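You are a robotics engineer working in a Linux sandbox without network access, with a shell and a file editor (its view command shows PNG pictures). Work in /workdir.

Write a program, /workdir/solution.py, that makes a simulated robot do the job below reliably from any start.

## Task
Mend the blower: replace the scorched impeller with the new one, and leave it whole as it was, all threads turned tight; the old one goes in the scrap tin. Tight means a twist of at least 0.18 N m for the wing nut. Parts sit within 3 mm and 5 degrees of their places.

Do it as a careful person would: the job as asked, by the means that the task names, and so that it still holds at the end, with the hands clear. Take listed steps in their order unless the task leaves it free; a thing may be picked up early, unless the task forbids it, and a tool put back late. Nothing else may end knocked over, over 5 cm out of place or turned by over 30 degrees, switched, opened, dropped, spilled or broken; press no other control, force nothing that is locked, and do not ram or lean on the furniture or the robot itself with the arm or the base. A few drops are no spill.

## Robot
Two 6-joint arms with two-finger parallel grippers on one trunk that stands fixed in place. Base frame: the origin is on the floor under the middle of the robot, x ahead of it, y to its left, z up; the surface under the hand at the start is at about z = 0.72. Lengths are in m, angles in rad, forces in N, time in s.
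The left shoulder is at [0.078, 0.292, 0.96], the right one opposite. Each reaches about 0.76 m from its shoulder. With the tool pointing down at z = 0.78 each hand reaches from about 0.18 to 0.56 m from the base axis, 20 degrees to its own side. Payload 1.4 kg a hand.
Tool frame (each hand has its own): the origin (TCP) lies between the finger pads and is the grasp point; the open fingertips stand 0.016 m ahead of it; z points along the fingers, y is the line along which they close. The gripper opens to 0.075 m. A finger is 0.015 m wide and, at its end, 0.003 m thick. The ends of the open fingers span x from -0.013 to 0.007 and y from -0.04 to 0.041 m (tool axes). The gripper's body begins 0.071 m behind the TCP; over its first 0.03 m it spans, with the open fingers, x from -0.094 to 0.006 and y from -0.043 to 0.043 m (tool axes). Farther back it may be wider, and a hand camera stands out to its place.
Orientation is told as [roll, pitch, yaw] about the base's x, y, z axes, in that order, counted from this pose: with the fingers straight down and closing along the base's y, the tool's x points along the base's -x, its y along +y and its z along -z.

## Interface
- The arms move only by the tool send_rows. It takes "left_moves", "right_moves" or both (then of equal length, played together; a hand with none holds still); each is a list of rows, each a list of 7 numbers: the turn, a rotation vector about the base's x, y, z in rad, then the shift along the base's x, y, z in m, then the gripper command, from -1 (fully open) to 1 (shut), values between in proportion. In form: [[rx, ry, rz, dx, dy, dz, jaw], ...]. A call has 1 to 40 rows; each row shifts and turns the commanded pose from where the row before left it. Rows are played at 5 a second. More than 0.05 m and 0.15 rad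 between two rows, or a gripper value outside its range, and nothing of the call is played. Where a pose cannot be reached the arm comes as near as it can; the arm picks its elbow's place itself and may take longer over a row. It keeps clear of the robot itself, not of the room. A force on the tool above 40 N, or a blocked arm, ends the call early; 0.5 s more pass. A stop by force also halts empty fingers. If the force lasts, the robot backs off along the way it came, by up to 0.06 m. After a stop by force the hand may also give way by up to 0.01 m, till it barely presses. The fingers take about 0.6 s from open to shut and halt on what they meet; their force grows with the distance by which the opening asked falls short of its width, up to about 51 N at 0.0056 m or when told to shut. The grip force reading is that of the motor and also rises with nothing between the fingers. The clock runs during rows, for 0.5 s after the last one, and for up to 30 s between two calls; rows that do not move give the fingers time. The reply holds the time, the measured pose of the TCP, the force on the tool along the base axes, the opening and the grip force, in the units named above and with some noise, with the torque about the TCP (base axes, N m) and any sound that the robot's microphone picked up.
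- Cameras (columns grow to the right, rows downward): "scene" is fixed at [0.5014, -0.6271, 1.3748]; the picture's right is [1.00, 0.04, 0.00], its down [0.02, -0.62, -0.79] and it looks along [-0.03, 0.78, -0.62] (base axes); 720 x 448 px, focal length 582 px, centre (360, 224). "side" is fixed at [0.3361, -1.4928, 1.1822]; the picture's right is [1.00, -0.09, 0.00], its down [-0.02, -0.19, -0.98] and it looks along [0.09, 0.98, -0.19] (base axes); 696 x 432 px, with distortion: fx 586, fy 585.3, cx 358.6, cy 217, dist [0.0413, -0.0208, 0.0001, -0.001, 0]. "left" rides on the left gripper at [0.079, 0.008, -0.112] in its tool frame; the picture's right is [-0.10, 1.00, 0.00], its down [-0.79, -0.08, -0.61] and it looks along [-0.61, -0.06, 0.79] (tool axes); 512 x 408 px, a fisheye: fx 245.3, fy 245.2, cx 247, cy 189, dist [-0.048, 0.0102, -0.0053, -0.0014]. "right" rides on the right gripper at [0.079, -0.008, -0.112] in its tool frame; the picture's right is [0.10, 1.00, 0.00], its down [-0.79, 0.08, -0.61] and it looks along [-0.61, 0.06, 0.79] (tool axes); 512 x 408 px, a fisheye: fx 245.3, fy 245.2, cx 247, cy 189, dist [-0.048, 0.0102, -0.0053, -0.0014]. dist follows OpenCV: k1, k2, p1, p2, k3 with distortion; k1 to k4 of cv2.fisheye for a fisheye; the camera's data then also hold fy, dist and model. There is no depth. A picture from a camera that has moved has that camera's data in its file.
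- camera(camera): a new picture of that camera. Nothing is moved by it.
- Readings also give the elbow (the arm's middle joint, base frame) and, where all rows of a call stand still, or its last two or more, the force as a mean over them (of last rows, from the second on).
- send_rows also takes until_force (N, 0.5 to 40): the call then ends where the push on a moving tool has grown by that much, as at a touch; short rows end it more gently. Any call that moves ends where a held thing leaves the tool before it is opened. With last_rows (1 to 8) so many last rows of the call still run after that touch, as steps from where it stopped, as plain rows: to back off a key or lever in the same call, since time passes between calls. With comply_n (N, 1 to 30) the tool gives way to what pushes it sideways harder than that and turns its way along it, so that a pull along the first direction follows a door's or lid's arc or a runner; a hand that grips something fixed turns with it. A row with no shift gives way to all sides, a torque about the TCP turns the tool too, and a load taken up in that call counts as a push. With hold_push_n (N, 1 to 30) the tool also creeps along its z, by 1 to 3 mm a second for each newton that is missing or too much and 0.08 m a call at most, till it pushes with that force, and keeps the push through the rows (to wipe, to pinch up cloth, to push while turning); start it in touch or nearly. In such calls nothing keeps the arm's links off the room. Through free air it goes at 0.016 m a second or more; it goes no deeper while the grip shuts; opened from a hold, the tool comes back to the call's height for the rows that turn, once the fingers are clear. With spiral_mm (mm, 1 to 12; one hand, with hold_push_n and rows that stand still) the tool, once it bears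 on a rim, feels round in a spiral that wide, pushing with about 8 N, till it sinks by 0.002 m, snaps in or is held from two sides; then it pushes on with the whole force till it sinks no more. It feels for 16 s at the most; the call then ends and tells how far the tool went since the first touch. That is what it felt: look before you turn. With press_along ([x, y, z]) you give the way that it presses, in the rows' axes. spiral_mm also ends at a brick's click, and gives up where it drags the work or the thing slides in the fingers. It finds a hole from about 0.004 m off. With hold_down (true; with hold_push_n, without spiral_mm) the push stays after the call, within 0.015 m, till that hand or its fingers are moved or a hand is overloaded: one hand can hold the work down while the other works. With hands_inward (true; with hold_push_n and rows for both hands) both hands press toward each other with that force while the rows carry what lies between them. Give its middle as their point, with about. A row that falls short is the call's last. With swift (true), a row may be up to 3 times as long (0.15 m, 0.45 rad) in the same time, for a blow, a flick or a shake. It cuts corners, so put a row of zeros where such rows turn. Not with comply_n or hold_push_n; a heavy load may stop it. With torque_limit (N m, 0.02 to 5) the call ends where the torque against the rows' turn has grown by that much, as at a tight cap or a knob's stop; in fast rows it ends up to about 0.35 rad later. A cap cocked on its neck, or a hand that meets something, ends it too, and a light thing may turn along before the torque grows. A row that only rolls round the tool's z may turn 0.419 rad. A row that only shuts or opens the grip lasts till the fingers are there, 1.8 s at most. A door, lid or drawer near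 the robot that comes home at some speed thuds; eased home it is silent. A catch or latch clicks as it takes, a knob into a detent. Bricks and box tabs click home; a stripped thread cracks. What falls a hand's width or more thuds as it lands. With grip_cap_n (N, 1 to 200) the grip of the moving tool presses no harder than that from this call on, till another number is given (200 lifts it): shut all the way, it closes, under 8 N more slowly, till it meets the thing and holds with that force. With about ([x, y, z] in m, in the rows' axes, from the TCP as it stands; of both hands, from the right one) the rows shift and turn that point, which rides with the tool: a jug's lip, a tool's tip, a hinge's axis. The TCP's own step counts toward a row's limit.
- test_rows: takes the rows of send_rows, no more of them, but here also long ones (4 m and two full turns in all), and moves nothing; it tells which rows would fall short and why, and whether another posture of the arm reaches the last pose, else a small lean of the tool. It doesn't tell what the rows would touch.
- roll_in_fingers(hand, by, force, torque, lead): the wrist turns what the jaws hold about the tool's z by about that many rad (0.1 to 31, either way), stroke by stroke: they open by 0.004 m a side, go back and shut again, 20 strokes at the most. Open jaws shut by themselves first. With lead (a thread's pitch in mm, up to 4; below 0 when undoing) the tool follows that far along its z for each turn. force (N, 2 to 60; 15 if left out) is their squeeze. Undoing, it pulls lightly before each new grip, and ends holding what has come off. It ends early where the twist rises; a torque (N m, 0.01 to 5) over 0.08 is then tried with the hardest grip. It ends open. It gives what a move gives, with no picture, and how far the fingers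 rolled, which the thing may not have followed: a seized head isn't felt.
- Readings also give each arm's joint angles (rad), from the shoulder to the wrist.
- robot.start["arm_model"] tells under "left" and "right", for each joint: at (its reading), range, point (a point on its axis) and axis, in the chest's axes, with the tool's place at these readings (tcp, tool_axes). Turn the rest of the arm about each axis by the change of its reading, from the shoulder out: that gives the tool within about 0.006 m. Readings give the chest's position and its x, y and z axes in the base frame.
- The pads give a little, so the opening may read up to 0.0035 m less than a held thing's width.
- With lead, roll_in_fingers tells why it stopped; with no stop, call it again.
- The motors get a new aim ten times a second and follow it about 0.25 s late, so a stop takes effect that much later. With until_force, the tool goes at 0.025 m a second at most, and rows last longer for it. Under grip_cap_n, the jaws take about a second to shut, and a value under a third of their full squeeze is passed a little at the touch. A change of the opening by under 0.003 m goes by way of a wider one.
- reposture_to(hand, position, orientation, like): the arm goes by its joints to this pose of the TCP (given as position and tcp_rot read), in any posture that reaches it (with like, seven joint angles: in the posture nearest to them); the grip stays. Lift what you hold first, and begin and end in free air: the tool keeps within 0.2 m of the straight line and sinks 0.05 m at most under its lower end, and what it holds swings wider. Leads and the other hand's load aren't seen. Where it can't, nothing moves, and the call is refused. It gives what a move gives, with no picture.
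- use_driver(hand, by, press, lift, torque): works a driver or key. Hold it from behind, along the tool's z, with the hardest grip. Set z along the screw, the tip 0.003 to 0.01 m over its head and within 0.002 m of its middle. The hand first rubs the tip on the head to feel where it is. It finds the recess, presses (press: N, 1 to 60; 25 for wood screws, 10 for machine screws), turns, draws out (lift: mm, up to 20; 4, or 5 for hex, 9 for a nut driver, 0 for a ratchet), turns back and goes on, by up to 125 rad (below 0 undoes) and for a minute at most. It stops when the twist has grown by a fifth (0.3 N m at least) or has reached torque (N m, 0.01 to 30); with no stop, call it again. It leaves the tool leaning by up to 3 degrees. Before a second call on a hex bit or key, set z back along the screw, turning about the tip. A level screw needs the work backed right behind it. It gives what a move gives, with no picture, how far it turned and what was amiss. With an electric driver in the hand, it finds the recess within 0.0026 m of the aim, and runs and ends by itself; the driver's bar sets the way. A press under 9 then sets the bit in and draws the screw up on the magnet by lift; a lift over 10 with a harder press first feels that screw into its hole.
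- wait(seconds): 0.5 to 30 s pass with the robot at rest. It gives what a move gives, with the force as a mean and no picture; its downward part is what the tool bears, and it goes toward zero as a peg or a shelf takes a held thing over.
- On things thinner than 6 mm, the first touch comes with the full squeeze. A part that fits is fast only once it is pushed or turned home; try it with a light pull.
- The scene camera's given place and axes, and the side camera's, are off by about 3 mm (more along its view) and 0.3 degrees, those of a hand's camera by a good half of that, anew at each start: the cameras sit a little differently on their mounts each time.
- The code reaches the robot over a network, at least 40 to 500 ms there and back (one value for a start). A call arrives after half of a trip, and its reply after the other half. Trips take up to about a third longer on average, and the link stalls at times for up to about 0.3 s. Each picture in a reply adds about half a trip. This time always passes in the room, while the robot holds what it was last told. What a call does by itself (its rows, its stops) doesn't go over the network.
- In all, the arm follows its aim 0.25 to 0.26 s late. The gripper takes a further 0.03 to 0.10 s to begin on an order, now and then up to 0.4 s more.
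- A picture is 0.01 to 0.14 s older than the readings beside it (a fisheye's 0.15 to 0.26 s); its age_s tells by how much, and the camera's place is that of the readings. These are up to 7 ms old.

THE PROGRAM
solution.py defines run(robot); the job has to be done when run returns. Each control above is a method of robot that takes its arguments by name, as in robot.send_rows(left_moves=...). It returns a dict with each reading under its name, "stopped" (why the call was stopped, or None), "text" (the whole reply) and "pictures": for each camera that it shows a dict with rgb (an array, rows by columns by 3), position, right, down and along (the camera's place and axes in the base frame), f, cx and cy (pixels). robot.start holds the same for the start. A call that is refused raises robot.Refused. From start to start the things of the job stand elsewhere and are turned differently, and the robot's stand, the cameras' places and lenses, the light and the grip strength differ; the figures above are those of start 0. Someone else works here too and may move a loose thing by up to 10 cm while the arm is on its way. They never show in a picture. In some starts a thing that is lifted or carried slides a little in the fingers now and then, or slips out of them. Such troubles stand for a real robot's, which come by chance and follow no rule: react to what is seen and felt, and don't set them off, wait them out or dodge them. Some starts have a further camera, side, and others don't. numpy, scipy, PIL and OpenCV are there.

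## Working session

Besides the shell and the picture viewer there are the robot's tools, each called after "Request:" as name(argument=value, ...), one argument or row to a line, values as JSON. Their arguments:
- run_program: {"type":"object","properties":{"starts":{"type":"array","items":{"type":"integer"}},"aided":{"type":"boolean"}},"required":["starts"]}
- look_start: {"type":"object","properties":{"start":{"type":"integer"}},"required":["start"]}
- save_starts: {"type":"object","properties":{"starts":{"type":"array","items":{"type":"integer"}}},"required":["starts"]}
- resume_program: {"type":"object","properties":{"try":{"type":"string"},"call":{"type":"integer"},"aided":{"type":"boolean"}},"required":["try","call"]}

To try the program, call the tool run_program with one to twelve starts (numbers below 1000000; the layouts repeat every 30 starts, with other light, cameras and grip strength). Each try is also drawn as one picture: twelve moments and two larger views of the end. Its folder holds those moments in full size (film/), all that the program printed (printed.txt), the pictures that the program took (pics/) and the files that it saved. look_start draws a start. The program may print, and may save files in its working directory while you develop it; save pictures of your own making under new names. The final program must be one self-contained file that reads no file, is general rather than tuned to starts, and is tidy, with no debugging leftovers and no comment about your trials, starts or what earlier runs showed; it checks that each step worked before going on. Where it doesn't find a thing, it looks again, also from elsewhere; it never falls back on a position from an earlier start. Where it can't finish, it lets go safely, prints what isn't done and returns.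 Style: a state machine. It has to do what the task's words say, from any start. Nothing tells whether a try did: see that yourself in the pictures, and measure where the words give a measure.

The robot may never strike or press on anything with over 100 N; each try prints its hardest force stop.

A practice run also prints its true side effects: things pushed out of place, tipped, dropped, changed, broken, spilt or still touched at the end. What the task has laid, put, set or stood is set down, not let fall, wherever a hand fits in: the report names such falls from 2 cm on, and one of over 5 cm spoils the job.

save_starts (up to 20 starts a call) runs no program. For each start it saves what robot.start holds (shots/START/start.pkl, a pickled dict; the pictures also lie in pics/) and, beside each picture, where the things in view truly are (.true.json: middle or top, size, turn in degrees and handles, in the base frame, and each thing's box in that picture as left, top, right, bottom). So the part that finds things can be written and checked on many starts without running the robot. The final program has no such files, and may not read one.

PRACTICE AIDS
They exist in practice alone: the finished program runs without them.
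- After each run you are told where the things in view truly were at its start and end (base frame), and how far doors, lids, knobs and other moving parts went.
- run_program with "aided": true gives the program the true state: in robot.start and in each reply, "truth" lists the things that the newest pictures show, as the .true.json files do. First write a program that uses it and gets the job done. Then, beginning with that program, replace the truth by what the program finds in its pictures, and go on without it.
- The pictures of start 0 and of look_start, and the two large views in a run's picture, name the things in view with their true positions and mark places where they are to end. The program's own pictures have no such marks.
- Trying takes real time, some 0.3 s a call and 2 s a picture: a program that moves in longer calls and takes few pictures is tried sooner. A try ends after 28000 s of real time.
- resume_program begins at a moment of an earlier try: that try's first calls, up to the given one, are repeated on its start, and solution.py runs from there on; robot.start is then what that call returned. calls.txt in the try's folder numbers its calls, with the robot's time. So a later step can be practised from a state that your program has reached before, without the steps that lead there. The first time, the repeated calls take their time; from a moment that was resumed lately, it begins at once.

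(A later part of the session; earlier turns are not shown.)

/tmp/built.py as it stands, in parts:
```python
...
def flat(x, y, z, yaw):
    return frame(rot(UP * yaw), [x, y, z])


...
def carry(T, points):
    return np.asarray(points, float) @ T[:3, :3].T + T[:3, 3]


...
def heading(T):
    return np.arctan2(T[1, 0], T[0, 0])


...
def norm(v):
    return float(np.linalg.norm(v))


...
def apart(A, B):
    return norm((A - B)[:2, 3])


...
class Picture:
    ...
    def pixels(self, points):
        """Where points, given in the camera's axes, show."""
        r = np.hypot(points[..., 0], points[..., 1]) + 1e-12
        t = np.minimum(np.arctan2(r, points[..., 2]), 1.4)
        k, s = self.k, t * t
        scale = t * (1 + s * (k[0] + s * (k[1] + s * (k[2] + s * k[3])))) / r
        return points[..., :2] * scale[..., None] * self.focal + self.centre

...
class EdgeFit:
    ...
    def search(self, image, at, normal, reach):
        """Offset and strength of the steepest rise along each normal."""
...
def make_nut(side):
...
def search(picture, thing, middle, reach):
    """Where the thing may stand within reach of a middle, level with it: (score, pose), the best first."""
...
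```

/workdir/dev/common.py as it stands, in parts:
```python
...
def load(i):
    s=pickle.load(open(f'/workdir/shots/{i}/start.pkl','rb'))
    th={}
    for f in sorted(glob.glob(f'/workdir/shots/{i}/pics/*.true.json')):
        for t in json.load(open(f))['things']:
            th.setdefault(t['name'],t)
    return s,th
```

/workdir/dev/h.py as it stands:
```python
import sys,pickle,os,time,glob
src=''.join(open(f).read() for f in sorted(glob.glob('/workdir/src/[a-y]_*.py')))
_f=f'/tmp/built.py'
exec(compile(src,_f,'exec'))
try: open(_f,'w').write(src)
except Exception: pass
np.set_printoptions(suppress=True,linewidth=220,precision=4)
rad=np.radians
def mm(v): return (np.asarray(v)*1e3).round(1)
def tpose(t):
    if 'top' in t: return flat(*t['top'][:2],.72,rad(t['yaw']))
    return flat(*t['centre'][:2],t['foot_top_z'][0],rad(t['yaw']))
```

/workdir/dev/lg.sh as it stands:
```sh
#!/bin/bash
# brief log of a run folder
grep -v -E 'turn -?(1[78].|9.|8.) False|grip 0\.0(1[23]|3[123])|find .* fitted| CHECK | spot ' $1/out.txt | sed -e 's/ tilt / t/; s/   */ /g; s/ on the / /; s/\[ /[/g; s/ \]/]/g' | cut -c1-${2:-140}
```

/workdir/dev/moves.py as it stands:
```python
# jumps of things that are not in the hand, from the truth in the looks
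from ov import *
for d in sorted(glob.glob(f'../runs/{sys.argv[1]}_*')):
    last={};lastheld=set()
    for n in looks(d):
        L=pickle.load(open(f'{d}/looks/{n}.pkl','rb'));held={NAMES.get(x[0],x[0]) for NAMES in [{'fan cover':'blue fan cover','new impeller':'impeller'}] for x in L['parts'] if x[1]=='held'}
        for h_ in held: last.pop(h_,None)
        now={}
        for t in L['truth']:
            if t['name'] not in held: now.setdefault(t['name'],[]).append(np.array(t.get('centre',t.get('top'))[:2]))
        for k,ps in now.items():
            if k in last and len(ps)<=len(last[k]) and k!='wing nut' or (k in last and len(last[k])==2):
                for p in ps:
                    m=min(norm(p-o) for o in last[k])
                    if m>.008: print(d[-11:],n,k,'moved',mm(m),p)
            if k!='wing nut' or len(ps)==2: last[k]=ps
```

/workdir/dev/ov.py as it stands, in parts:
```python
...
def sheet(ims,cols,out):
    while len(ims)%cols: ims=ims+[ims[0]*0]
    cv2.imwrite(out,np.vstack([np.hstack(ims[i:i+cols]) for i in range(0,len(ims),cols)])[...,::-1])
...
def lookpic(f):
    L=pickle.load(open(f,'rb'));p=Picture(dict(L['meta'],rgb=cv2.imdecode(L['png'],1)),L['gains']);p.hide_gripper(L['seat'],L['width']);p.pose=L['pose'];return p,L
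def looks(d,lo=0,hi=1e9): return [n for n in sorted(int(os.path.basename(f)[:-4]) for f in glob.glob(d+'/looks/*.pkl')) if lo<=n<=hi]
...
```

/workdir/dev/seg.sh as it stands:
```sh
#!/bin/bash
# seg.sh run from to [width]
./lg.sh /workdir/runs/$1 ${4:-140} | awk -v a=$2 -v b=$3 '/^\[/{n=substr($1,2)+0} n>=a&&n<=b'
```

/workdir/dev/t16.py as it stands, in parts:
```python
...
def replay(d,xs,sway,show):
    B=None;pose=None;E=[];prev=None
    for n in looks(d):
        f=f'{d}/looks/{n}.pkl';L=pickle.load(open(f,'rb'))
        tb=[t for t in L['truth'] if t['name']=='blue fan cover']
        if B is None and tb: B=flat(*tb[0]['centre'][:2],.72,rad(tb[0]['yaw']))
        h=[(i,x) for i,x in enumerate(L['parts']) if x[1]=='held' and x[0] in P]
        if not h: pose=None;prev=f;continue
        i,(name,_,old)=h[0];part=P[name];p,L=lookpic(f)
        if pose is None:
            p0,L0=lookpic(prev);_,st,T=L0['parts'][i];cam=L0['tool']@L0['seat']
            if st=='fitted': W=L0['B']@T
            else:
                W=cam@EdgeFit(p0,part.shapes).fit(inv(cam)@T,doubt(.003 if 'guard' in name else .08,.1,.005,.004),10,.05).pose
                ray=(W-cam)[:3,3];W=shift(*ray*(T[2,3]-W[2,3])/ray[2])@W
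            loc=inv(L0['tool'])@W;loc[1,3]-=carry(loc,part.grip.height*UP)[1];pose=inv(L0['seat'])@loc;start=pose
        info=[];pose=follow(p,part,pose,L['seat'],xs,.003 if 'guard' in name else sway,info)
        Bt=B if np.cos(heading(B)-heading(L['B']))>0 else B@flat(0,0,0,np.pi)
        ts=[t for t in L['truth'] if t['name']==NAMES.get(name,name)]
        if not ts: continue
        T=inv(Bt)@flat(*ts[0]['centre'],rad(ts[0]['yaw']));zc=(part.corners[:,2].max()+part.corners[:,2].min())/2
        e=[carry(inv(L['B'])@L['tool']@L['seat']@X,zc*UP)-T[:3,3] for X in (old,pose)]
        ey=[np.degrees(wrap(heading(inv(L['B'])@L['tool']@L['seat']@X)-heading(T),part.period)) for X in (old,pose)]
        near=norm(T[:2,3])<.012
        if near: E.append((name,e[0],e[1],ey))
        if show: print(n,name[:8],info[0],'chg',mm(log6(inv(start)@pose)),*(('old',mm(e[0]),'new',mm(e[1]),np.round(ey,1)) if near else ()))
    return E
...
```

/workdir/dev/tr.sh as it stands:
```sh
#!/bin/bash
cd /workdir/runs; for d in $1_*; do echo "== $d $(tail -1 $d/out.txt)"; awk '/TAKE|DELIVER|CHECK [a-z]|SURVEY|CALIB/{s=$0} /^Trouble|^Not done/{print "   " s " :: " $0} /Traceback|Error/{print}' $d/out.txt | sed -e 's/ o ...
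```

Request:
run_program(
  starts=[30,31,32,33,34,35,36,37,38,39,40,41],
  aided=true,
)

```text
start 30: the program ran to its end; ended at 1367 s after 847 calls; force stops 0; side effects: none; picture: runs/022_start30/film.png
truly, at the start (base frame, m): blower body middle [0.477, 0.083, 0.762], turned -47.0 degrees; blue fan cover middle [0.464, 0.07, 0.799], turned -47.0 degrees; finger guard middle [0.464, 0.07, 0.804], turned -47.0 degrees; impeller middle [0.323, 0.318, 0.747], turned -131.0 degrees; wing nut middle [0.414, 0.122, 0.805], turned -47.0 degrees; wing nut middle [0.513, 0.017, 0.805], turned -47.0 degrees; scorched impeller middle [0.464, 0.07, 0.787], turned -47.0 degrees; scrap tin top [0.69, -0.074, 0.724], turned -48.0 degrees; spares board middle [0.328, 0.264, 0.724], turned -59.0 degrees; leaflet middle [0.643, 0.324, 0.853], turned -52.0 degrees; scrap tin middle [0.69, -0.074, 0.737], turned -48.0 degrees
truly, at the end (base frame, m): blower body middle [0.477, 0.082, 0.762], turned -47.0 degrees; blue fan cover middle [0.464, 0.069, 0.799], turned -47.0 degrees; finger guard middle [0.464, 0.069, 0.804], turned -47.0 degrees; impeller middle [0.463, 0.069, 0.787], turned 178.0 degrees; wing nut middle [0.335, -0.028, 0.729], turned -48.0 degrees; wing nut middle [0.44, 0.3, 0.729], turned 68.0 degrees; scorched impeller middle [0.686, -0.073, 0.743], turned -121.0 degrees; scrap tin top [0.692, -0.075, 0.724], turned -48.0 degrees; spares board middle [0.328, 0.264, 0.724], turned -59.0 degrees; leaflet middle [0.658, 0.333, 0.853], turned -52.0 degrees

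start 31: the program ran to its end; ended at 1560 s after 1010 calls; force stops 0; side effects: none; picture: runs/022_start31/film.png
truly, at the start (base frame, m): blower body middle [0.434, 0.047, 0.762], turned -58.0 degrees; blue fan cover middle [0.418, 0.037, 0.799], turned -58.0 degrees; finger guard middle [0.418, 0.037, 0.804], turned -58.0 degrees; impeller middle [0.325, 0.247, 0.747], turned -93.0 degrees; wing nut middle [0.379, 0.098, 0.805], turned -58.0 degrees; wing nut middle [0.456, -0.024, 0.805], turned -58.0 degrees; scorched impeller middle [0.418, 0.037, 0.787], turned -58.0 degrees; scrap tin top [0.696, -0.02, 0.724], turned -40.0 degrees; spares board middle [0.305, 0.286, 0.724], turned -31.0 degrees; leaflet middle [0.665, 0.3, 0.853], turned -43.0 degrees; scrap tin middle [0.696, -0.02, 0.737], turned -40.0 degrees
truly, at the end (base frame, m): blower body middle [0.434, 0.047, 0.762], turned -58.0 degrees; blue fan cover middle [0.417, 0.037, 0.799], turned -58.0 degrees; finger guard middle [0.417, 0.037, 0.804], turned -58.0 degrees; impeller middle [0.418, 0.037, 0.787], turned -148.0 degrees; wing nut middle [0.379, 0.098, 0.805], turned 8.0 degrees; wing nut middle [0.456, -0.024, 0.805], turned -3.0 degrees; scorched impeller middle [0.687, -0.019, 0.743], turned -116.0 degrees; scrap tin top [0.696, -0.02, 0.724], turned -40.0 degrees; spares board middle [0.305, 0.286, 0.724], turned -31.0 degrees; leaflet middle [0.665, 0.3, 0.853], turned -43.0 degrees

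start 32: the program ran to its end; ended at 1423 s after 898 calls; force stops 0; side effects: none; picture: runs/022_start32/film.png
truly, at the start (base frame, m): blower body middle [0.376, 0.108, 0.762], turned -51.0 degrees; blue fan cover middle [0.361, 0.096, 0.799], turned -51.0 degrees; finger guard middle [0.361, 0.096, 0.804], turned -51.0 degrees; impeller middle [0.299, 0.378, 0.747], turned -97.0 degrees; wing nut middle [0.316, 0.152, 0.805], turned -51.0 degrees; wing nut middle [0.406, 0.04, 0.805], turned -51.0 degrees; scorched impeller middle [0.361, 0.096, 0.787], turned -51.0 degrees; scrap tin top [0.624, 0.031, 0.724], turned -49.0 degrees; spares board middle [0.242, 0.349, 0.724], turned -40.0 degrees; sauce cup middle [0.537, -0.156, 0.632], turned -45.0 degrees; leaflet middle [0.647, 0.305, 0.853], turned -46.0 degrees; scrap tin middle [0.624, 0.031, 0.737], turned -49.0 degrees; mustard cup middle [0.597, -0.096, 0.632], turned -45.0 degrees; sauce board middle [0.597, -0.096, 0.614], turned -45.0 degrees
truly, at the end (base frame, m): blower body middle [0.376, 0.108, 0.762], turned -51.0 degrees; blue fan cover middle [0.361, 0.095, 0.799], turned -51.0 degrees; finger guard middle [0.361, 0.095, 0.804], turned -51.0 degrees; impeller middle [0.361, 0.096, 0.787], turned 129.0 degrees; wing nut middle [0.316, 0.152, 0.805], turned -22.0 degrees; wing nut middle [0.406, 0.04, 0.805], turned 2.0 degrees; scorched impeller middle [0.615, 0.036, 0.743], turned -115.0 degrees; scrap tin top [0.625, 0.03, 0.724], turned -49.0 degrees; spares board middle [0.242, 0.349, 0.724], turned -40.0 degrees; leaflet middle [0.647, 0.305, 0.853], turned -46.0 degrees

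start 33: the program ran to its end; ended at 2005 s after 1227 calls; force stops 0; side effects: none; picture: runs/022_start33/film.png
truly, at the start (base frame, m): blower body middle [0.482, 0.189, 0.762], turned -14.0 degrees; blue fan cover middle [0.478, 0.171, 0.799], turned -14.0 degrees; finger guard middle [0.478, 0.171, 0.804], turned -14.0 degrees; impeller middle [0.35, 0.483, 0.747], turned 0.0 degrees; wing nut middle [0.408, 0.188, 0.805], turned -14.0 degrees; wing nut middle [0.548, 0.154, 0.805], turned -14.0 degrees; scorched impeller middle [0.478, 0.171, 0.787], turned -14.0 degrees; scrap tin top [0.74, 0.047, 0.724], turned -34.0 degrees; spares board middle [0.338, 0.405, 0.724], turned -62.0 degrees; take-away box right front ear middle [0.23, 0.254, 0.611], turned to -0.0 degrees (shut 90.0, open 0.0); take-away box right side middle [0.311, 0.172, 0.611], turned to 0.0 degrees (shut 90.0, open 0.0); take-away box right back ear middle [0.393, 0.091, 0.611], turned to 0.0 degrees (shut 90.0, open 0.0); leaflet middle [0.648, 0.454, 0.853], turned -48.0 degrees; take-away box right lid wing middle [0.481, 0.017, 0.611], turned to 0.0 degrees (shut 90.0, open 0.0)
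truly, at the end (base frame, m): blower body middle [0.482, 0.189, 0.762], turned -14.0 degrees; blue fan cover middle [0.477, 0.17, 0.799], turned -14.0 degrees; finger guard middle [0.477, 0.17, 0.804], turned -14.0 degrees; impeller middle [0.478, 0.17, 0.787], turned -59.0 degrees; wing nut middle [0.408, 0.187, 0.805], turned 30.0 degrees; wing nut middle [0.548, 0.154, 0.805], turned -48.0 degrees; scorched impeller middle [0.735, 0.046, 0.743], turned -111.0 degrees; scrap tin top [0.741, 0.046, 0.724], turned -34.0 degrees; spares board middle [0.338, 0.405, 0.724], turned -62.0 degrees; take-away box right front ear middle [0.23, 0.254, 0.611], turned to -0.0 degrees (shut 90.0, open 0.0); take-away box right side middle [0.311, 0.172, 0.611], turned to 0.0 degrees (shut 90.0, open 0.0); leaflet middle [0.648, 0.454, 0.853], turned -48.0 degrees
truly, parts that move: take-away box right front ear turns from 90 (shut) to 0 (open) degrees: -0 at the start, -0 to -0 on the way, -0 at the end; take-away box right side turns from 90 (shut) to 0 (open) degrees: 0 at the start, 0 to 0 on the way, 0 at the end; take-away box right back ear turns from 90 (shut) to 0 (open) degrees: 0 at the start, 0 to 0 on the way, 0 at the end; take-away box right lid wing turns from 90 (shut) to 0 (open) degrees: 0 at the start, 0 to 0 on the way, 0 at the end

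start 34: the program ran to its end; ended at 1864 s after 1013 calls; force stops 0; side effects: none; picture: runs/022_start34/film.png
truly, at the start (base frame, m): blower body middle [0.483, 0.179, 0.762], turned -24.0 degrees; blue fan cover middle [0.475, 0.162, 0.799], turned -24.0 degrees; finger guard middle [0.475, 0.162, 0.804], turned -24.0 degrees; impeller middle [0.329, 0.31, 0.747], turned -142.0 degrees; wing nut middle [0.409, 0.191, 0.805], turned -24.0 degrees; wing nut middle [0.541, 0.132, 0.805], turned -24.0 degrees; scorched impeller middle [0.475, 0.162, 0.787], turned -24.0 degrees; scrap tin top [0.725, 0.078, 0.724], turned -50.0 degrees; spares board middle [0.346, 0.376, 0.724], turned -30.0 degrees; leaflet middle [0.76, 0.316, 0.853], turned -49.0 degrees
truly, at the end (base frame, m): blower body middle [0.482, 0.179, 0.762], turned -24.0 degrees; blue fan cover middle [0.474, 0.162, 0.799], turned -25.0 degrees; finger guard middle [0.474, 0.162, 0.804], turned -25.0 degrees; impeller middle [0.475, 0.162, 0.787], turned 156.0 degrees; wing nut middle [0.409, 0.191, 0.805], turned 24.0 degrees; wing nut middle [0.54, 0.132, 0.805], turned 24.0 degrees; scorched impeller middle [0.721, 0.084, 0.743], turned -109.0 degrees; scrap tin top [0.727, 0.077, 0.724], turned -50.0 degrees; spares board middle [0.346, 0.376, 0.724], turned -30.0 degrees; take-away box right front ear middle [0.23, 0.254, 0.611], turned to -0.0 degrees (shut 90.0, open 0.0); take-away box right side middle [0.311, 0.172, 0.611], turned to 0.0 degrees (shut 90.0, open 0.0)
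truly, parts that move: take-away box right front ear turns from 90 (shut) to 0 (open) degrees: -0 at the start, -0 to -0 on the way, -0 at the end; take-away box right side turns from 90 (shut) to 0 (open) degrees: 0 at the start, 0 to 0 on the way, 0 at the end

start 35: the program ran to its end; ended at 1654 s after 1162 calls; force stops 0; side effects: none; picture: runs/022_start35/film.png
truly, at the start (base frame, m): blower body middle [0.502, 0.207, 0.762], turned -19.0 degrees; blue fan cover middle [0.496, 0.189, 0.799], turned -19.0 degrees; finger guard middle [0.496, 0.189, 0.804], turned -19.0 degrees; impeller middle [0.323, 0.476, 0.747], turned -164.0 degrees; wing nut middle [0.427, 0.212, 0.805], turned -19.0 degrees; wing nut middle [0.564, 0.166, 0.805], turned -19.0 degrees; scorched impeller middle [0.496, 0.189, 0.787], turned -19.0 degrees; scrap tin top [0.728, 0.041, 0.724], turned -46.0 degrees; spares board middle [0.311, 0.43, 0.724], turned -45.0 degrees; leaflet middle [0.641, 0.445, 0.853], turned -35.0 degrees
truly, at the end (base frame, m): blower body middle [0.502, 0.206, 0.762], turned -19.0 degrees; blue fan cover middle [0.496, 0.189, 0.799], turned -19.0 degrees; finger guard middle [0.496, 0.188, 0.804], turned -18.0 degrees; impeller middle [0.496, 0.188, 0.787], turned 161.0 degrees; wing nut middle [0.428, 0.212, 0.805], turned 22.0 degrees; wing nut middle [0.564, 0.165, 0.805], turned -21.0 degrees; scorched impeller middle [0.726, 0.038, 0.743], turned -112.0 degrees; scrap tin top [0.733, 0.039, 0.724], turned -46.0 degrees; spares board middle [0.311, 0.43, 0.724], turned -45.0 degrees; take-away box right front ear middle [0.23, 0.254, 0.611], turned to -0.0 degrees (shut 90.0, open 0.0); take-away box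 right side middle [0.311, 0.172, 0.611], turned to 0.0 degrees (shut 90.0, open 0.0); leaflet middle [0.641, 0.445, 0.853], turned -35.0 degrees
truly, parts that move: take-away box right front ear turns from 90 (shut) to 0 (open) degrees: -0 at the start, -0 to -0 on the way, -0 at the end; take-away box right side turns from 90 (shut) to 0 (open) degrees: 0 at the start, 0 to 0 on the way, 0 at the end

start 36: the program ran to its end; ended at 1411 s after 939 calls; force stops 0; side effects: none; picture: runs/022_start36/film.png
truly, at the start (base frame, m): blower body middle [0.541, 0.115, 0.762], turned -110.0 degrees; blue fan cover middle [0.523, 0.122, 0.799], turned -110.0 degrees; finger guard middle [0.523, 0.122, 0.804], turned -110.0 degrees; impeller middle [0.621, 0.383, 0.747], turned 91.0 degrees; wing nut middle [0.547, 0.189, 0.805], turned -110.0 degrees; wing nut middle [0.499, 0.054, 0.805], turned -110.0 degrees; scorched impeller middle [0.523, 0.122, 0.787], turned -110.0 degrees; scrap tin top [0.612, -0.165, 0.724], turned -106.0 degrees; spares board middle [0.58, 0.341, 0.724], turned -87.0 degrees; scrap tin middle [0.612, -0.165, 0.737], turned -106.0 degrees; sauce board middle [0.505, -0.24, 0.614], turned -90.0 degrees; rub tin middle [0.59, -0.24, 0.629], turned -90.0 degrees
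truly, at the end (base frame, m): blower body middle [0.54, 0.116, 0.762], turned -110.0 degrees; blue fan cover middle [0.522, 0.122, 0.799], turned -110.0 degrees; finger guard middle [0.521, 0.122, 0.804], turned -110.0 degrees; impeller middle [0.522, 0.122, 0.787], turned 70.0 degrees; wing nut middle [0.547, 0.19, 0.805], turned 73.0 degrees; wing nut middle [0.497, 0.055, 0.805], turned 3.0 degrees; scorched impeller middle [0.61, -0.17, 0.743], turned 138.0 degrees; scrap tin top [0.613, -0.166, 0.724], turned -106.0 degrees; spares board middle [0.58, 0.341, 0.724], turned -88.0 degrees
truly, parts that move: smoker lid turns from 0 (shut) to 102 (open) degrees: -0 at the start, -0 to -0 on the way, -0 at the end

start 37: the program ran to its end; ended at 1451 s after 933 calls; force stops 0; side effects: none; picture: runs/022_start37/film.png
truly, at the start (base frame, m): blower body middle [0.393, 0.066, 0.762], turned -22.0 degrees; blue fan cover middle [0.386, 0.048, 0.799], turned -22.0 degrees; finger guard middle [0.386, 0.048, 0.804], turned -22.0 degrees; impeller middle [0.363, 0.322, 0.745], turned 41.0 degrees; wing nut middle [0.319, 0.075, 0.805], turned -22.0 degrees; wing nut middle [0.453, 0.021, 0.805], turned -22.0 degrees; scorched impeller middle [0.386, 0.048, 0.787], turned -22.0 degrees; scrap tin top [0.656, -0.027, 0.724], turned -54.0 degrees; spares board middle [0.259, 0.339, 0.724], turned -37.0 degrees; leaflet middle [0.645, 0.328, 0.853], turned -35.0 degrees; take-away box right side middle [0.241, 0.101, 0.611], turned to 0.0 degrees (shut 90.0, open 0.0); take-away box right back ear middle [0.322, 0.02, 0.611], turned to 0.0 degrees (shut 90.0, open 0.0); take-away box right front ear middle [0.159, 0.183,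 0.611], turned to -0.0 degrees (shut 90.0, open 0.0); take-away box right lid wing middle [0.41, -0.054, 0.611], turned to 0.0 degrees (shut 90.0, open 0.0); scrap tin middle [0.656, -0.027, 0.737], turned -54.0 degrees
truly, at the end (base frame, m): blower body middle [0.393, 0.065, 0.762], turned -22.0 degrees; blue fan cover middle [0.385, 0.047, 0.799], turned -22.0 degrees; finger guard middle [0.386, 0.047, 0.804], turned -22.0 degrees; impeller middle [0.386, 0.048, 0.787], turned 23.0 degrees; wing nut middle [0.319, 0.075, 0.805], turned 1.0 degrees; wing nut middle [0.452, 0.02, 0.805], turned 0.0 degrees; scorched impeller middle [0.656, -0.025, 0.743], turned -118.0 degrees; scrap tin top [0.656, -0.027, 0.724], turned -54.0 degrees; spares board middle [0.259, 0.339, 0.724], turned -37.0 degrees; leaflet middle [0.645, 0.328, 0.853], turned -35.0 degrees; take-away box right front ear middle [0.159, 0.183, 0.611], turned to -0.0 degrees (shut 90.0, open 0.0); take-away box right side middle [0.241, 0.101, 0.611], turned to 0.0 degrees (shut 90.0, open 0.0)
truly, parts that move: take-away box right side turns from 90 (shut) to 0 (open) degrees: 0 at the start, 0 to 0 on the way, 0 at the end; take-away box right back ear turns from 90 (shut) to 0 (open) degrees: 0 at the start, 0 to 0 on the way, 0 at the end; take-away box right front ear turns from 90 (shut) to 0 (open) degrees: -0 at the start, -0 to -0 on the way, -0 at the end; take-away box right lid wing turns from 90 (shut) to 0 (open) degrees: 0 at the start, 0 to 0 on the way, 0 at the end

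start 38: the program ran to its end; ended at 1408 s after 891 calls; force stops 0; side effects: none; picture: runs/022_start38/film.png
truly, at the start (base frame, m): blower body middle [0.354, 0.069, 0.762], turned -52.0 degrees; blue fan cover middle [0.339, 0.057, 0.799], turned -52.0 degrees; finger guard middle [0.339, 0.057, 0.804], turned -52.0 degrees; impeller middle [0.27, 0.284, 0.747], turned 74.0 degrees; wing nut middle [0.294, 0.114, 0.805], turned -52.0 degrees; wing nut middle [0.383, 0.001, 0.805], turned -52.0 degrees; scorched impeller middle [0.339, 0.057, 0.787], turned -52.0 degrees; scrap tin top [0.657, -0.036, 0.724], turned -68.0 degrees; spares board middle [0.258, 0.308, 0.724], turned -62.0 degrees; leaflet middle [0.602, 0.366, 0.853], turned -37.0 degrees
truly, at the end (base frame, m): blower body middle [0.354, 0.069, 0.762], turned -52.0 degrees; blue fan cover middle [0.339, 0.057, 0.799], turned -52.0 degrees; finger guard middle [0.34, 0.057, 0.804], turned -52.0 degrees; impeller middle [0.339, 0.057, 0.787], turned -52.0 degrees; wing nut middle [0.294, 0.114, 0.805], turned 3.0 degrees; wing nut middle [0.384, 0.001, 0.805], turned -5.0 degrees; scorched impeller middle [0.657, -0.037, 0.743], turned -119.0 degrees; scrap tin top [0.659, -0.037, 0.724], turned -68.0 degrees; spares board middle [0.258, 0.308, 0.724], turned -62.0 degrees; leaflet middle [0.602, 0.366, 0.853], turned -37.0 degrees

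start 39: the program ran to its end; ended at 1452 s after 946 calls; force stops 0; side effects: none; picture: runs/022_start39/film.png
truly, at the start (base frame, m): blower body middle [0.48, 0.17, 0.762], turned -22.0 degrees; blue fan cover middle [0.473, 0.152, 0.799], turned -22.0 degrees; finger guard middle [0.473, 0.152, 0.804], turned -22.0 degrees; impeller middle [0.319, 0.316, 0.747], turned 164.0 degrees; wing nut middle [0.406, 0.179, 0.805], turned -22.0 degrees; wing nut middle [0.54, 0.125, 0.805], turned -22.0 degrees; scorched impeller middle [0.473, 0.152, 0.787], turned -22.0 degrees; scrap tin top [0.703, -0.003, 0.724], turned -48.0 degrees; spares board middle [0.307, 0.356, 0.724], turned -57.0 degrees; leaflet middle [0.736, 0.297, 0.853], turned -44.0 degrees
truly, at the end (base frame, m): blower body middle [0.48, 0.17, 0.762], turned -22.0 degrees; blue fan cover middle [0.473, 0.152, 0.799], turned -23.0 degrees; finger guard middle [0.473, 0.152, 0.804], turned -23.0 degrees; impeller middle [0.473, 0.152, 0.787], turned -157.0 degrees; wing nut middle [0.406, 0.179, 0.805], turned 18.0 degrees; wing nut middle [0.539, 0.125, 0.805], turned 10.0 degrees; scorched impeller middle [0.678, -0.002, 0.743], turned -117.0 degrees; scrap tin top [0.707, -0.005, 0.724], turned -48.0 degrees; spares board middle [0.307, 0.356, 0.724], turned -57.0 degrees; take-away box right side middle [0.276, 0.137, 0.611], turned to 0.0 degrees (shut 90.0, open 0.0)
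truly, parts that move: take-away box right side turns from 90 (shut) to 0 (open) degrees: 0 at the start, 0 to 0 on the way, 0 at the end

start 40: the program ran to its end; ended at 1518 s after 918 calls; force stops 0; side effects: none; picture: runs/022_start40/film.png
truly, at the start (base frame, m): blower body middle [0.388, 0.067, 0.762], turned -27.0 degrees; blue fan cover middle [0.38, 0.05, 0.799], turned -27.0 degrees; finger guard middle [0.38, 0.05, 0.804], turned -27.0 degrees; impeller middle [0.272, 0.206, 0.747], turned 158.0 degrees; wing nut middle [0.315, 0.083, 0.805], turned -27.0 degrees; wing nut middle [0.444, 0.018, 0.805], turned -27.0 degrees; scorched impeller middle [0.38, 0.05, 0.787], turned -27.0 degrees; scrap tin top [0.644, -0.029, 0.724], turned -9.0 degrees; spares board middle [0.265, 0.284, 0.724], turned -39.0 degrees; take-away box right lid wing middle [0.41, -0.054, 0.611], turned to 0.0 degrees (shut 90.0, open 0.0); take-away box right back ear middle [0.322, 0.02, 0.611], turned to 0.0 degrees (shut 90.0, open 0.0); take-away box right side middle [0.241, 0.101, 0.611], turned to 0.0 degrees (shut 90.0, open 0.0); take-away box right front ear middle [0.159, 0.183, 0.611], turned to -0.0 degrees (shut 90.0, open 0.0); leaflet middle [0.601, 0.372, 0.853], turned -53.0 degrees; scrap tin middle [0.644, -0.029, 0.737], turned -9.0 degrees
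truly, at the end (base frame, m): blower body middle [0.388, 0.068, 0.762], turned -27.0 degrees; blue fan cover middle [0.38, 0.051, 0.799], turned -27.0 degrees; finger guard middle [0.38, 0.05, 0.804], turned -27.0 degrees; impeller middle [0.379, 0.051, 0.787], turned -162.0 degrees; wing nut middle [0.315, 0.083, 0.805], turned 5.0 degrees; wing nut middle [0.444, 0.018, 0.805], turned 4.0 degrees; scorched impeller middle [0.644, -0.031, 0.743], turned -120.0 degrees; scrap tin top [0.647, -0.03, 0.724], turned -9.0 degrees; spares board middle [0.265, 0.284, 0.724], turned -39.0 degrees; leaflet middle [0.601, 0.372, 0.853], turned -53.0 degrees; serving board middle [0.127, 0.375, 0.615], turned -45.0 degrees; take-away box right front ear middle [0.159, 0.183, 0.611], turned to -0.0 degrees (shut 90.0, open 0.0); take-away box right side middle [0.241, 0.101, 0.611], turned to 0.0 degrees (shut 90.0, open 0.0)
truly, parts that move: take-away box right lid wing turns from 90 (shut) to 0 (open) degrees: 0 at the start, 0 to 0 on the way, 0 at the end; take-away box right back ear turns from 90 (shut) to 0 (open) degrees: 0 at the start, 0 to 0 on the way, 0 at the end; take-away box right side turns from 90 (shut) to 0 (open) degrees: 0 at the start, 0 to 0 on the way, 0 at the end; take-away box right front ear turns from 90 (shut) to 0 (open) degrees: -0 at the start, -0 to -0 on the way, -0 at the end

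start 41: the program ran to its end; ended at 801 s after 495 calls; force stops 0; side effects: none; picture: runs/022_start41/film.png
truly, at the start (base frame, m): blower body middle [0.558, 0.094, 0.762], turned -113.0 degrees; blue fan cover middle [0.54, 0.101, 0.799], turned -113.0 degrees; finger guard middle [0.54, 0.101, 0.804], turned -113.0 degrees; impeller middle [0.596, 0.321, 0.747], turned -126.0 degrees; wing nut middle [0.568, 0.167, 0.805], turned -113.0 degrees; wing nut middle [0.512, 0.035, 0.805], turned -113.0 degrees; scorched impeller middle [0.54, 0.101, 0.787], turned -113.0 degrees; scrap tin top [0.607, -0.147, 0.724], turned -84.0 degrees
truly, at the end (base frame, m): blower body middle [0.558, 0.093, 0.762], turned -113.0 degrees; blue fan cover middle [0.541, 0.101, 0.799], turned -113.0 degrees; finger guard middle [0.54, 0.101, 0.804], turned -113.0 degrees; impeller middle [0.596, 0.321, 0.747], turned -126.0 degrees; wing nut middle [0.568, 0.167, 0.805], turned -113.0 degrees; wing nut middle [0.513, 0.034, 0.811], turned 16.0 degrees; scorched impeller middle [0.541, 0.101, 0.787], turned -113.0 degrees; scrap tin top [0.607, -0.147, 0.724], turned -84.0 degrees; spares board middle [0.578, 0.369, 0.724], turned -120.0 degrees
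truly, parts that move: smoker lid turns from 0 (shut) to 102 (open) degrees: -0 at the start, -0 to -0 on the way, -0 at the end
```

```bash
cd /workdir/dev; ./tr.sh 022; python moves.py 022 | head -20
```

```text
== 022_start30 [847 1367] END cpu 75
   [724 1114] TAKE wing nut blower 2 :: the wing nut is not where it was.
   [743 1150] TAKE wing nut blower 2 :: the wing nut is not where it was.
   [764 1191] TAKE wing nut blower 2 :: the wing nut is out of reach.
   [779 1221] TAKE wing nut blower 2 :: the wing nut is not where it was.
   [798 1260] TAKE wing nut blower 2 :: the wing nut is out of reach.
   [820 1296] TAKE wing nut blower 2 :: the wing nut is not where it was.
   [839 1349] TAKE wing nut blower 2 :: the wing nut is not where it was.
   [839 1349] TAKE wing nut blower 2 :: Not done: the wing nut is not on the blower.
   [839 1349] TAKE wing nut blower 2 :: Not done: the wing nut is not on the blower.
== 022_start31 [1010 1560] END cpu 49
== 022_start32 [898 1423] END cpu 51
== 022_start33 [1227 2004] END cpu 62
== 022_start34 [1013 1864] END cpu 59
   [365 666] TAKE finger guard table 8 :: stopped in row 9 (left hand): the held thing left the tool; the commanded pose is now th
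== 022_start35 [1162 1654] END cpu 54
== 022_start36 [939 1411] END cpu 43
== 022_start37 [933 1450] END cpu 56
== 022_start38 [891 1408] END cpu 48
== 022_start39 [946 1452] END cpu 53
   [461 676] CHECK scorched impeller in the tin 6 :: the scorched impeller is not where it was.
== 022_start40 [918 1518] END cpu 50
   [523 790] DELIVER fan cover blower 4 :: the blower is not where it was.
== 022_start41 [495 801] END cpu 52
   [50 95] TAKE wing nut table 10 :: stopped in row 2 (left hand): the held thing left the tool; the commanded pose is now the mea
   [353 551] TAKE wing nut table 10 :: the wing nut could not be followed.
   [380 603] TAKE wing nut table 10 :: the wing nut is not where it was.
   [397 637] TAKE wing nut table 10 :: the wing nut could not be followed.
   [424 682] TAKE wing nut table 10 :: the wing nut could not be followed.
   [451 728] TAKE wing nut table 10 :: the wing nut is out of reach.
   [474 768] TAKE wing nut table 10 :: the wing nut has moved.
   [474 768] TAKE wing nut table 10 :: Not done: the wing nut is not on the table.
   [474 768] TAKE wing nut table 10 :: Not done: the wing nut is not on the table.
   [474 768] TAKE wing nut table 10 :: Not done: the finger guard is not on the table.
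   [474 768] TAKE wing nut table 10 :: Not done: the fan cover is not on the table.
   [474 768] TAKE wing nut table 10 :: Not done: the scorched impeller is not in the tin.
   [474 768] TAKE wing nut table 10 :: Not done: the new impeller is not on the blower.
   [474 768] TAKE wing nut table 10 :: Not done: the fan cover is not on the blower.
   [474 768] TAKE wing nut table 10 :: Not done: the finger guard is not on the blower.
   [474 768] TAKE wing nut table 10 :: Not done: the wing nut is not on the blower.
   [474 768] TAKE wing nut table 10 :: Not done: the wing nut is not on the blower.
022_start30 787 leaflet moved 13.0 [0.658 0.333]
022_start34 839 wing nut moved 56.4 [0.338 0.584]
022_start37 454 impeller moved 67.0 [0.361 0.255]
022_start37 456 impeller moved 13.2 [0.359 0.242]
022_start38 730 wing nut moved 52.0 [0.336 0.6  ]
```

```bash
cd /workdir/dev; ./seg.sh 022_start30 700 800 170; grep -E "spot|find wing" ../runs/022_start30/out.txt | head -8 | cut -c1-170; echo; ./seg.sh 022_start41 28 62 170; ./seg.sh 022_start41 300 400 170
```

```text
[702 1080] find finger guard loose 0.5 true [499.2 -234.5 0.] yaw -170 t0 err [3.4 6.7 1.3] -2deg slant 0.2
[703 1083] grip 0.0576 43.4 miss [0. -0.7 0.] tipB [501.9 -227.7 5.7]
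[705 1085] held finger guard grip pt [0.5 0.9 16.5] ytilt -0.3 true [498.4 -232.4 44.] yaw -170 t0 err [4.4 4.8 1.8] -2deg slant 0.4
[705 1085] DELIVER finger guard blower 3
[707 1091] held finger guard grip pt [1.7 0.6 17.3] ytilt -0.3 true [-0.7 -0.7 115.] yaw -175 t1 err [-0.1 1.1 0.3] -1deg slant 0.2
[709 1094] held finger guard grip pt [1.8 0.4 17.] ytilt -0.3 true [0.7 0.7 91.] yaw -179 t1 err [0.1 0.9 1.2] -1deg slant 0.6
[720 1110] met -0.2 miss [-1.1 -0.2 11.7] F [-2.1, 2.4, 5.2]
[724 1114] find finger guard loose 0.5 true [0. 0. 74.] yaw -180 t0 err [0.4 0.3 0.9] 0deg slant 0.0
[724 1114] STEP_DONE finger guard blower 3
[724 1114] TAKE wing nut blower 2
[727 1121] find wing nut loose 0.7 true [16.4 159.8 0.] yaw 179 t0 err [-1.4 1.3 3.1] -1deg slant 0.0
Trouble: the wing nut is not where it was.
[729 1123] RECOVER wing nut blower 2
[731 1128] LOOK_AGAIN wing nut blower 2
[743 1150] TAKE wing nut blower 2
[746 1156] find wing nut loose 126.8 true [184.6 -140.7 0.] yaw -65 t0 err [-83.7 -84. 79.] 44deg slant 0.0
Trouble: the wing nut is not where it was.
[748 1160] RECOVER wing nut blower 2
[750 1164] LOOK_AGAIN wing nut blower 2
[764 1191] TAKE wing nut blower 2
Trouble: the wing nut is out of reach.
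[765 1193] RECOVER wing nut blower 2
[767 1196] LOOK_AGAIN wing nut blower 2
[779 1221] TAKE wing nut blower 2
Trouble: the wing nut is not where it was.
[782 1229] RECOVER wing nut blower 2
[784 1232] LOOK_AGAIN wing nut blower 2
[798 1260] TAKE wing nut blower 2
Trouble: the wing nut is out of reach.
[799 1262] RECOVER wing nut blower 2
[49 90]    spot fan cover [330. 430.] 4
[49 90]    spot finger guard [280. 590.] -37
[49 90]    spot wing nut [330. -30.] -51
[49 90]    spot wing nut [430. 300.] 46
[348 526]    find wing nut loose 3.0 true [ 184.6 -140.7    0. ] yaw -65 tilt 0 err [ 2.2  1.4 -0.8] 2deg slant 0.0
[506 782]    find wing nut loose 1.1 true [ 16.4 159.8   0. ] yaw 179 tilt 0 err [-1.4  2.2  3.5] -1deg slant 0.0
[727 1121]    find wing nut loose 0.7 true [ 16.4 159.8   0. ] yaw 179 tilt 0 err [-1.4  1.3  3.1] -1deg slant 0.0
[746 1156]    find wing nut loose 126.8 true [ 184.6 -140.7    0. ] yaw -65 tilt 0 err [-83.7 -84.   79. ] 44deg slant 0.0

[32 62] met 1.4 miss [0.6 -0. 10.8] F [3.4, -1.2, 6.2]
[33 62] feel corr [0. -0.1 -0.9] seat [0.3 0.4 -0.8 1.2 1.2 -0.6]
[34 64] SURVEY wing nut table 10
[40 74] see True 213 326 chi 3 tip [75.5 276.6 274.1] corr [-2.2 0.4 0.4]
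[50 95] TAKE wing nut table 10
[60 126] turn 38 False z 76.1 Mz -0.08 miss [-0.6 -0.8 -0.1] w 0.0324 trim 0.0
[300 470] free False
[314 490] free False
[327 509] free False
[339 526] > ['stopped in row 2 (left hand): the held thing left the tool; the commanded pose is now the measured one'] M [0.1, 0.06, -0.03] w 0.0024
Trouble: the left arm was stopped: stopped in row 2 (left hand): the held thing left the tool; the commanded pose is now the measured one.
[339 526] RECOVER wing nut table 10
[341 529] LOOK_AGAIN wing nut table 10
[353 551] TAKE wing nut table 10
[356 556] find wing nut loose 110.7 true [71.3 0.9 76.] yaw -180 t0 err [-58.5 63.8 3.] -36deg slant 0.0
[358 559] find wing nut loose 28.1 true [-72.6 -0.4 82.] yaw -51 t0 err [57.7 60.7 -3.] 51deg slant 0.0
[360 565] find wing nut loose 14.9 true [-72.6 -0.4 82.] yaw -51 t0 err [44.2 54.3 -3.] -87deg slant 0.0
[362 569] find wing nut loose 74.7 true [-72.6 -0.4 82.] yaw -51 t0 err [-5.4 -1.6 -3.] 15deg slant 0.0
[364 574] find wing nut loose 100.0 true [71.3 0.9 76.] yaw -180 t0 err [-68.2 55.5 3.] -36deg slant 0.0
[366 577] find wing nut loose 19.6 true [-72.6 -0.4 82.] yaw -51 t0 err [56.1 56.2 -3.] 51deg slant 0.0
Trouble: the wing nut could not be followed.
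[366 577] RECOVER wing nut table 10
[368 581] LOOK_AGAIN wing nut table 10
[380 603] TAKE wing nut table 10
Trouble: the wing nut is not where it was.
[383 610] RECOVER wing nut table 10
[385 614] LOOK_AGAIN wing nut table 10
[397 637] TAKE wing nut table 10
[400 644] find wing nut loose 25.4 true [-72.6 -0.4 82.] yaw -51 t0 err [23.7 85.8 -3.] -54deg slant 0.0
```

```bash
cd /workdir/dev; cat > t17.py <<'EOF'
from ov import *
d='../runs/'+sys.argv[1];ims=[]
for n in sys.argv[2:]:
    p,L=lookpic(f'{d}/looks/{n}.pkl');im=np.clip(p.rgb*(.6+.4*p.mask[...,None]),0,255).astype(np.uint8).copy()
    for name,st,T in L['parts']:
        if st=='loose' and T is not None:
            a=p.pixels(carry(inv(p.pose),T[:3,3]));cv2.drawMarker(im,tuple(int(v) for v in a),(0,255,0),0,8)
    cv2.putText(im,n,(4,16),0,.6,(255,255,0),2);ims.append(im)
sheet(ims,min(3,len(ims)),'/tmp/o.png')
EOF
ls ../runs/022_start30/looks | sort -n | awk -F. '$1>=724 && $1<=750' | tr '\n' ' '; python t17.py 022_start30 727 729 733 739 741 746; grep -E "^\[(2[6-9][0-9]|3[0-3][0-9]) " ../runs/022_start41/out.txt | cut -c1-120
```

```text
724.pkl 727.pkl 729.pkl 733.pkl 735.pkl 737.pkl 739.pkl 741.pkl 743.pkl 746.pkl 748.pkl [263 416]    grip 0.0323 42.8 miss [-0.2 -1.1 -1.1] tipB [-73.1  -0.2  80.7]
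[264 418]    turn 90 False z 80.6 Mz -0.08 miss [-1.3 -1.7 -1.3] w 0.0323 trim 0.0
[274 432]    grip 0.0129 37.0 miss [-0.8  1.6 -3.7] tipB [-70.8   1.5  78.3]
[275 435]    turn 90 False z 80.9 Mz -0.05 miss [-3.4 -2.3 -3.6] w 0.0129 trim 0.0
[285 448]    grip 0.0322 43.3 miss [-2.1 -0.2 -0.6] tipB [-73.1   2.   81.7]
[286 450]    turn 91 False z 81.2 Mz -0.05 miss [-3.5 -2.5 -0.8] w 0.0322 trim 0.0
[297 465]    grip 0.0127 38.4 miss [-0.6  0.   1.2] tipB [-72.3   0.5  83.8]
[298 467]    turn 90 False z 81.4 Mz -0.06 miss [-2.4 -1.8 -0.2] w 0.0127 trim 0.0
[300 470]    free False
[311 485]    grip 0.0317 42.9 miss [-2.2 -0.9 -3.3] tipB [-73.6   1.8  79.4]
[312 487]    turn 90 False z 81.7 Mz -0.13 miss [-3.9 -2.7 -3.6] w 0.0317 trim 0.0
[314 490]    free False
[324 504]    grip 0.0125 38.8 miss [-1.1 -1.  -5.9] tipB [-73.5   0.7  77.2]
[325 506]    turn 90 False z 81.9 Mz -0.1 miss [-1.9 -1.7 -5.4] w 0.0125 trim 0.0
[327 509]    free False
[337 523]    grip 0.0311 42.3 miss [-0.1 -3.6  3.7] tipB [-75.5  -1.4  87.1]
[338 525]    turn 91 False z 82.0 Mz -0.04 miss [ 1.5 -1.3  2.4] w 0.031 trim 0.0
[339 526]    > ['stopped in row 2 (left hand): the held thing left the tool; the commanded pose is now the measured one'
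[339 526] RECOVER wing nut on the table 10
```

View /tmp/o.png

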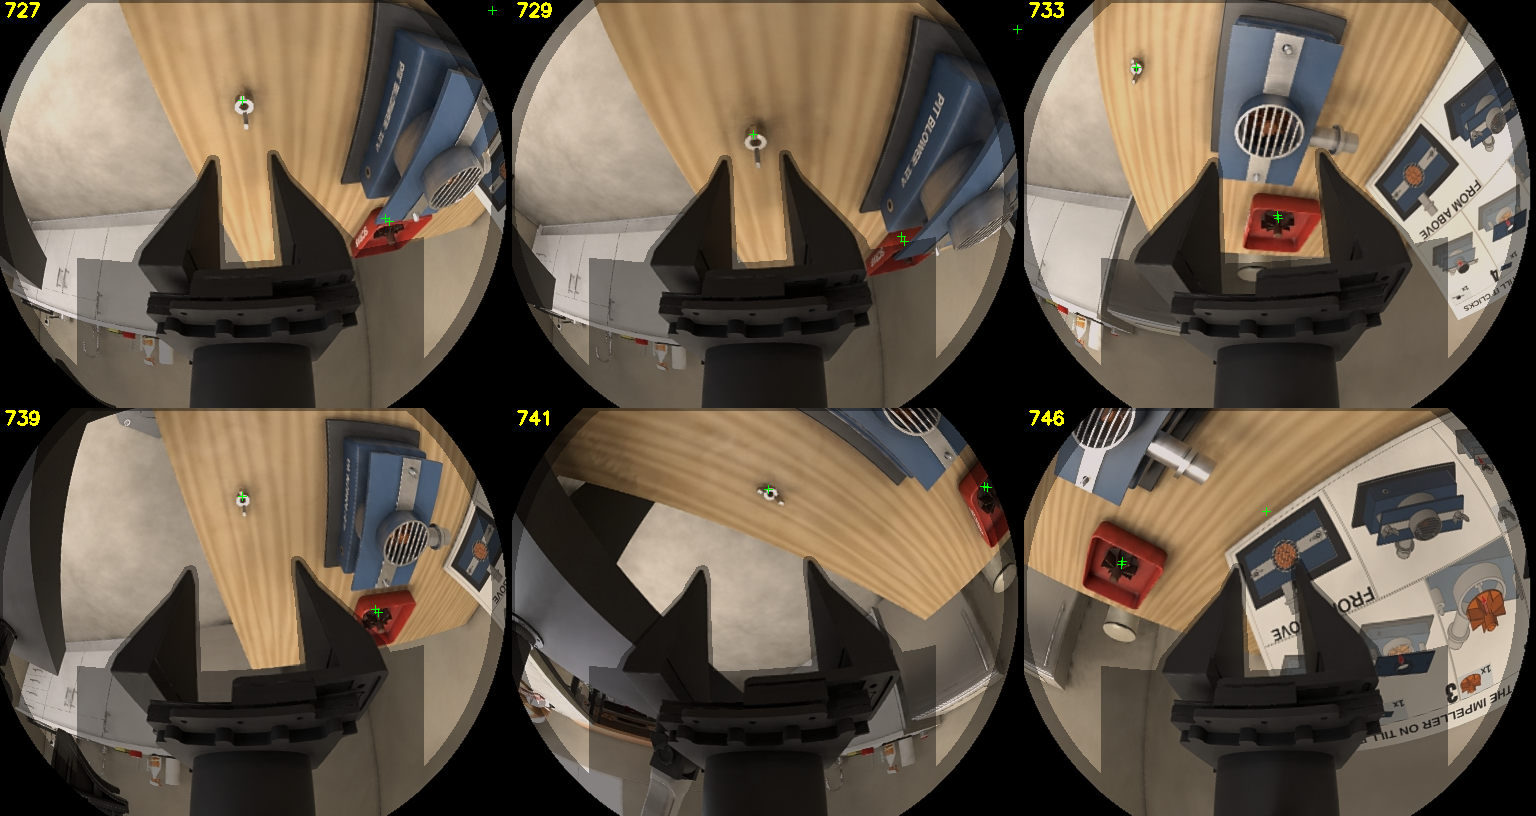

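```bash
cd /workdir/dev; cat > t18.py <<'EOF'
# collect looks at loose nuts
from ov import *
import re
R=[]
for d in sorted(glob.glob('../runs/02[012]_*')):
    B=None;ns=[int(m[1]) for m in (re.match(r'\[(\d+) .*find wing nut loose',l) for l in open(d+'/out.txt')) if m]
    if d.endswith('022_start30'): ns=[n for n in ns if n<740]+[729,739,741]
    if d.endswith('022_start41'): continue
    for n in looks(d)[:12]:
        L=pickle.load(open(f'{d}/looks/{n}.pkl','rb'));tb=[t for t in L['truth'] if t['name']=='blue fan cover']
        if tb: B=flat(*tb[0]['centre'][:2],.72,rad(tb[0]['yaw']));break
    for n in ns:
        f=f'{d}/looks/{n}.pkl';L=pickle.load(open(f,'rb'));Bt=B if np.cos(heading(B)-heading(L['B']))>0 else B@flat(0,0,0,np.pi)
        tip=carry(L['tool'],TIP)
        ts=[L['B']@inv(Bt)@tpose(t) for t in L['truth'] if t['name']=='wing nut' and t['centre'][2]<.75]
        if ts:
            T=min(ts,key=lambda T:norm((T[:3,3]-tip)[:2]));P=min([x[2] for x in L['parts'] if x[0]=='wing nut' and x[1]=='loose'],key=lambda P:apart(P,T))
            R.append((f,T,P))
pickle.dump(R,open('/tmp/nutlooks.pkl','wb'));print(len(R))
nut=make_nut(1);S=[]
for f,T,P in R:
    p,L=lookpic(f);mid=np.array([*T[:2,3],P[2,3]]);m=search(p,nut,mid,.02);S.append((m[0][0] if m else 0,f,mid,m[0][1] if m else T))
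print(np.percentile([s[0] for s in S],[0,1,5,25,50,75]))
S.sort(key=lambda s:s[0]);ims=[]
for s,f,mid,T in S[:24]+S[24::len(S)//16][:16]:
    p,L=lookpic(f);c=p.pixels(carry(inv(p.pose),carry(T,.008*UP)));k=190/80
    im=cv2.warpAffine(np.clip(p.rgb,0,255).astype(np.uint8),np.array([[k,0,95-k*c[0]],[0,k,95-k*c[1]]]),(190,190),flags=cv2.INTER_CUBIC)
    cv2.putText(im,f'{s:.2f} {f.split("_start")[1].replace("/looks","")[:-4]}',(2,12),0,.45,(255,255,0),1);ims.append(im)
sheet(ims,8,'/tmp/o.png')
EOF
time python t18.py
```

```text
209
[0.5642 0.5978 0.6518 0.7157 0.764  0.7934]
real	0m22.168s
user	0m21.792s
sys	0m0.375s
```

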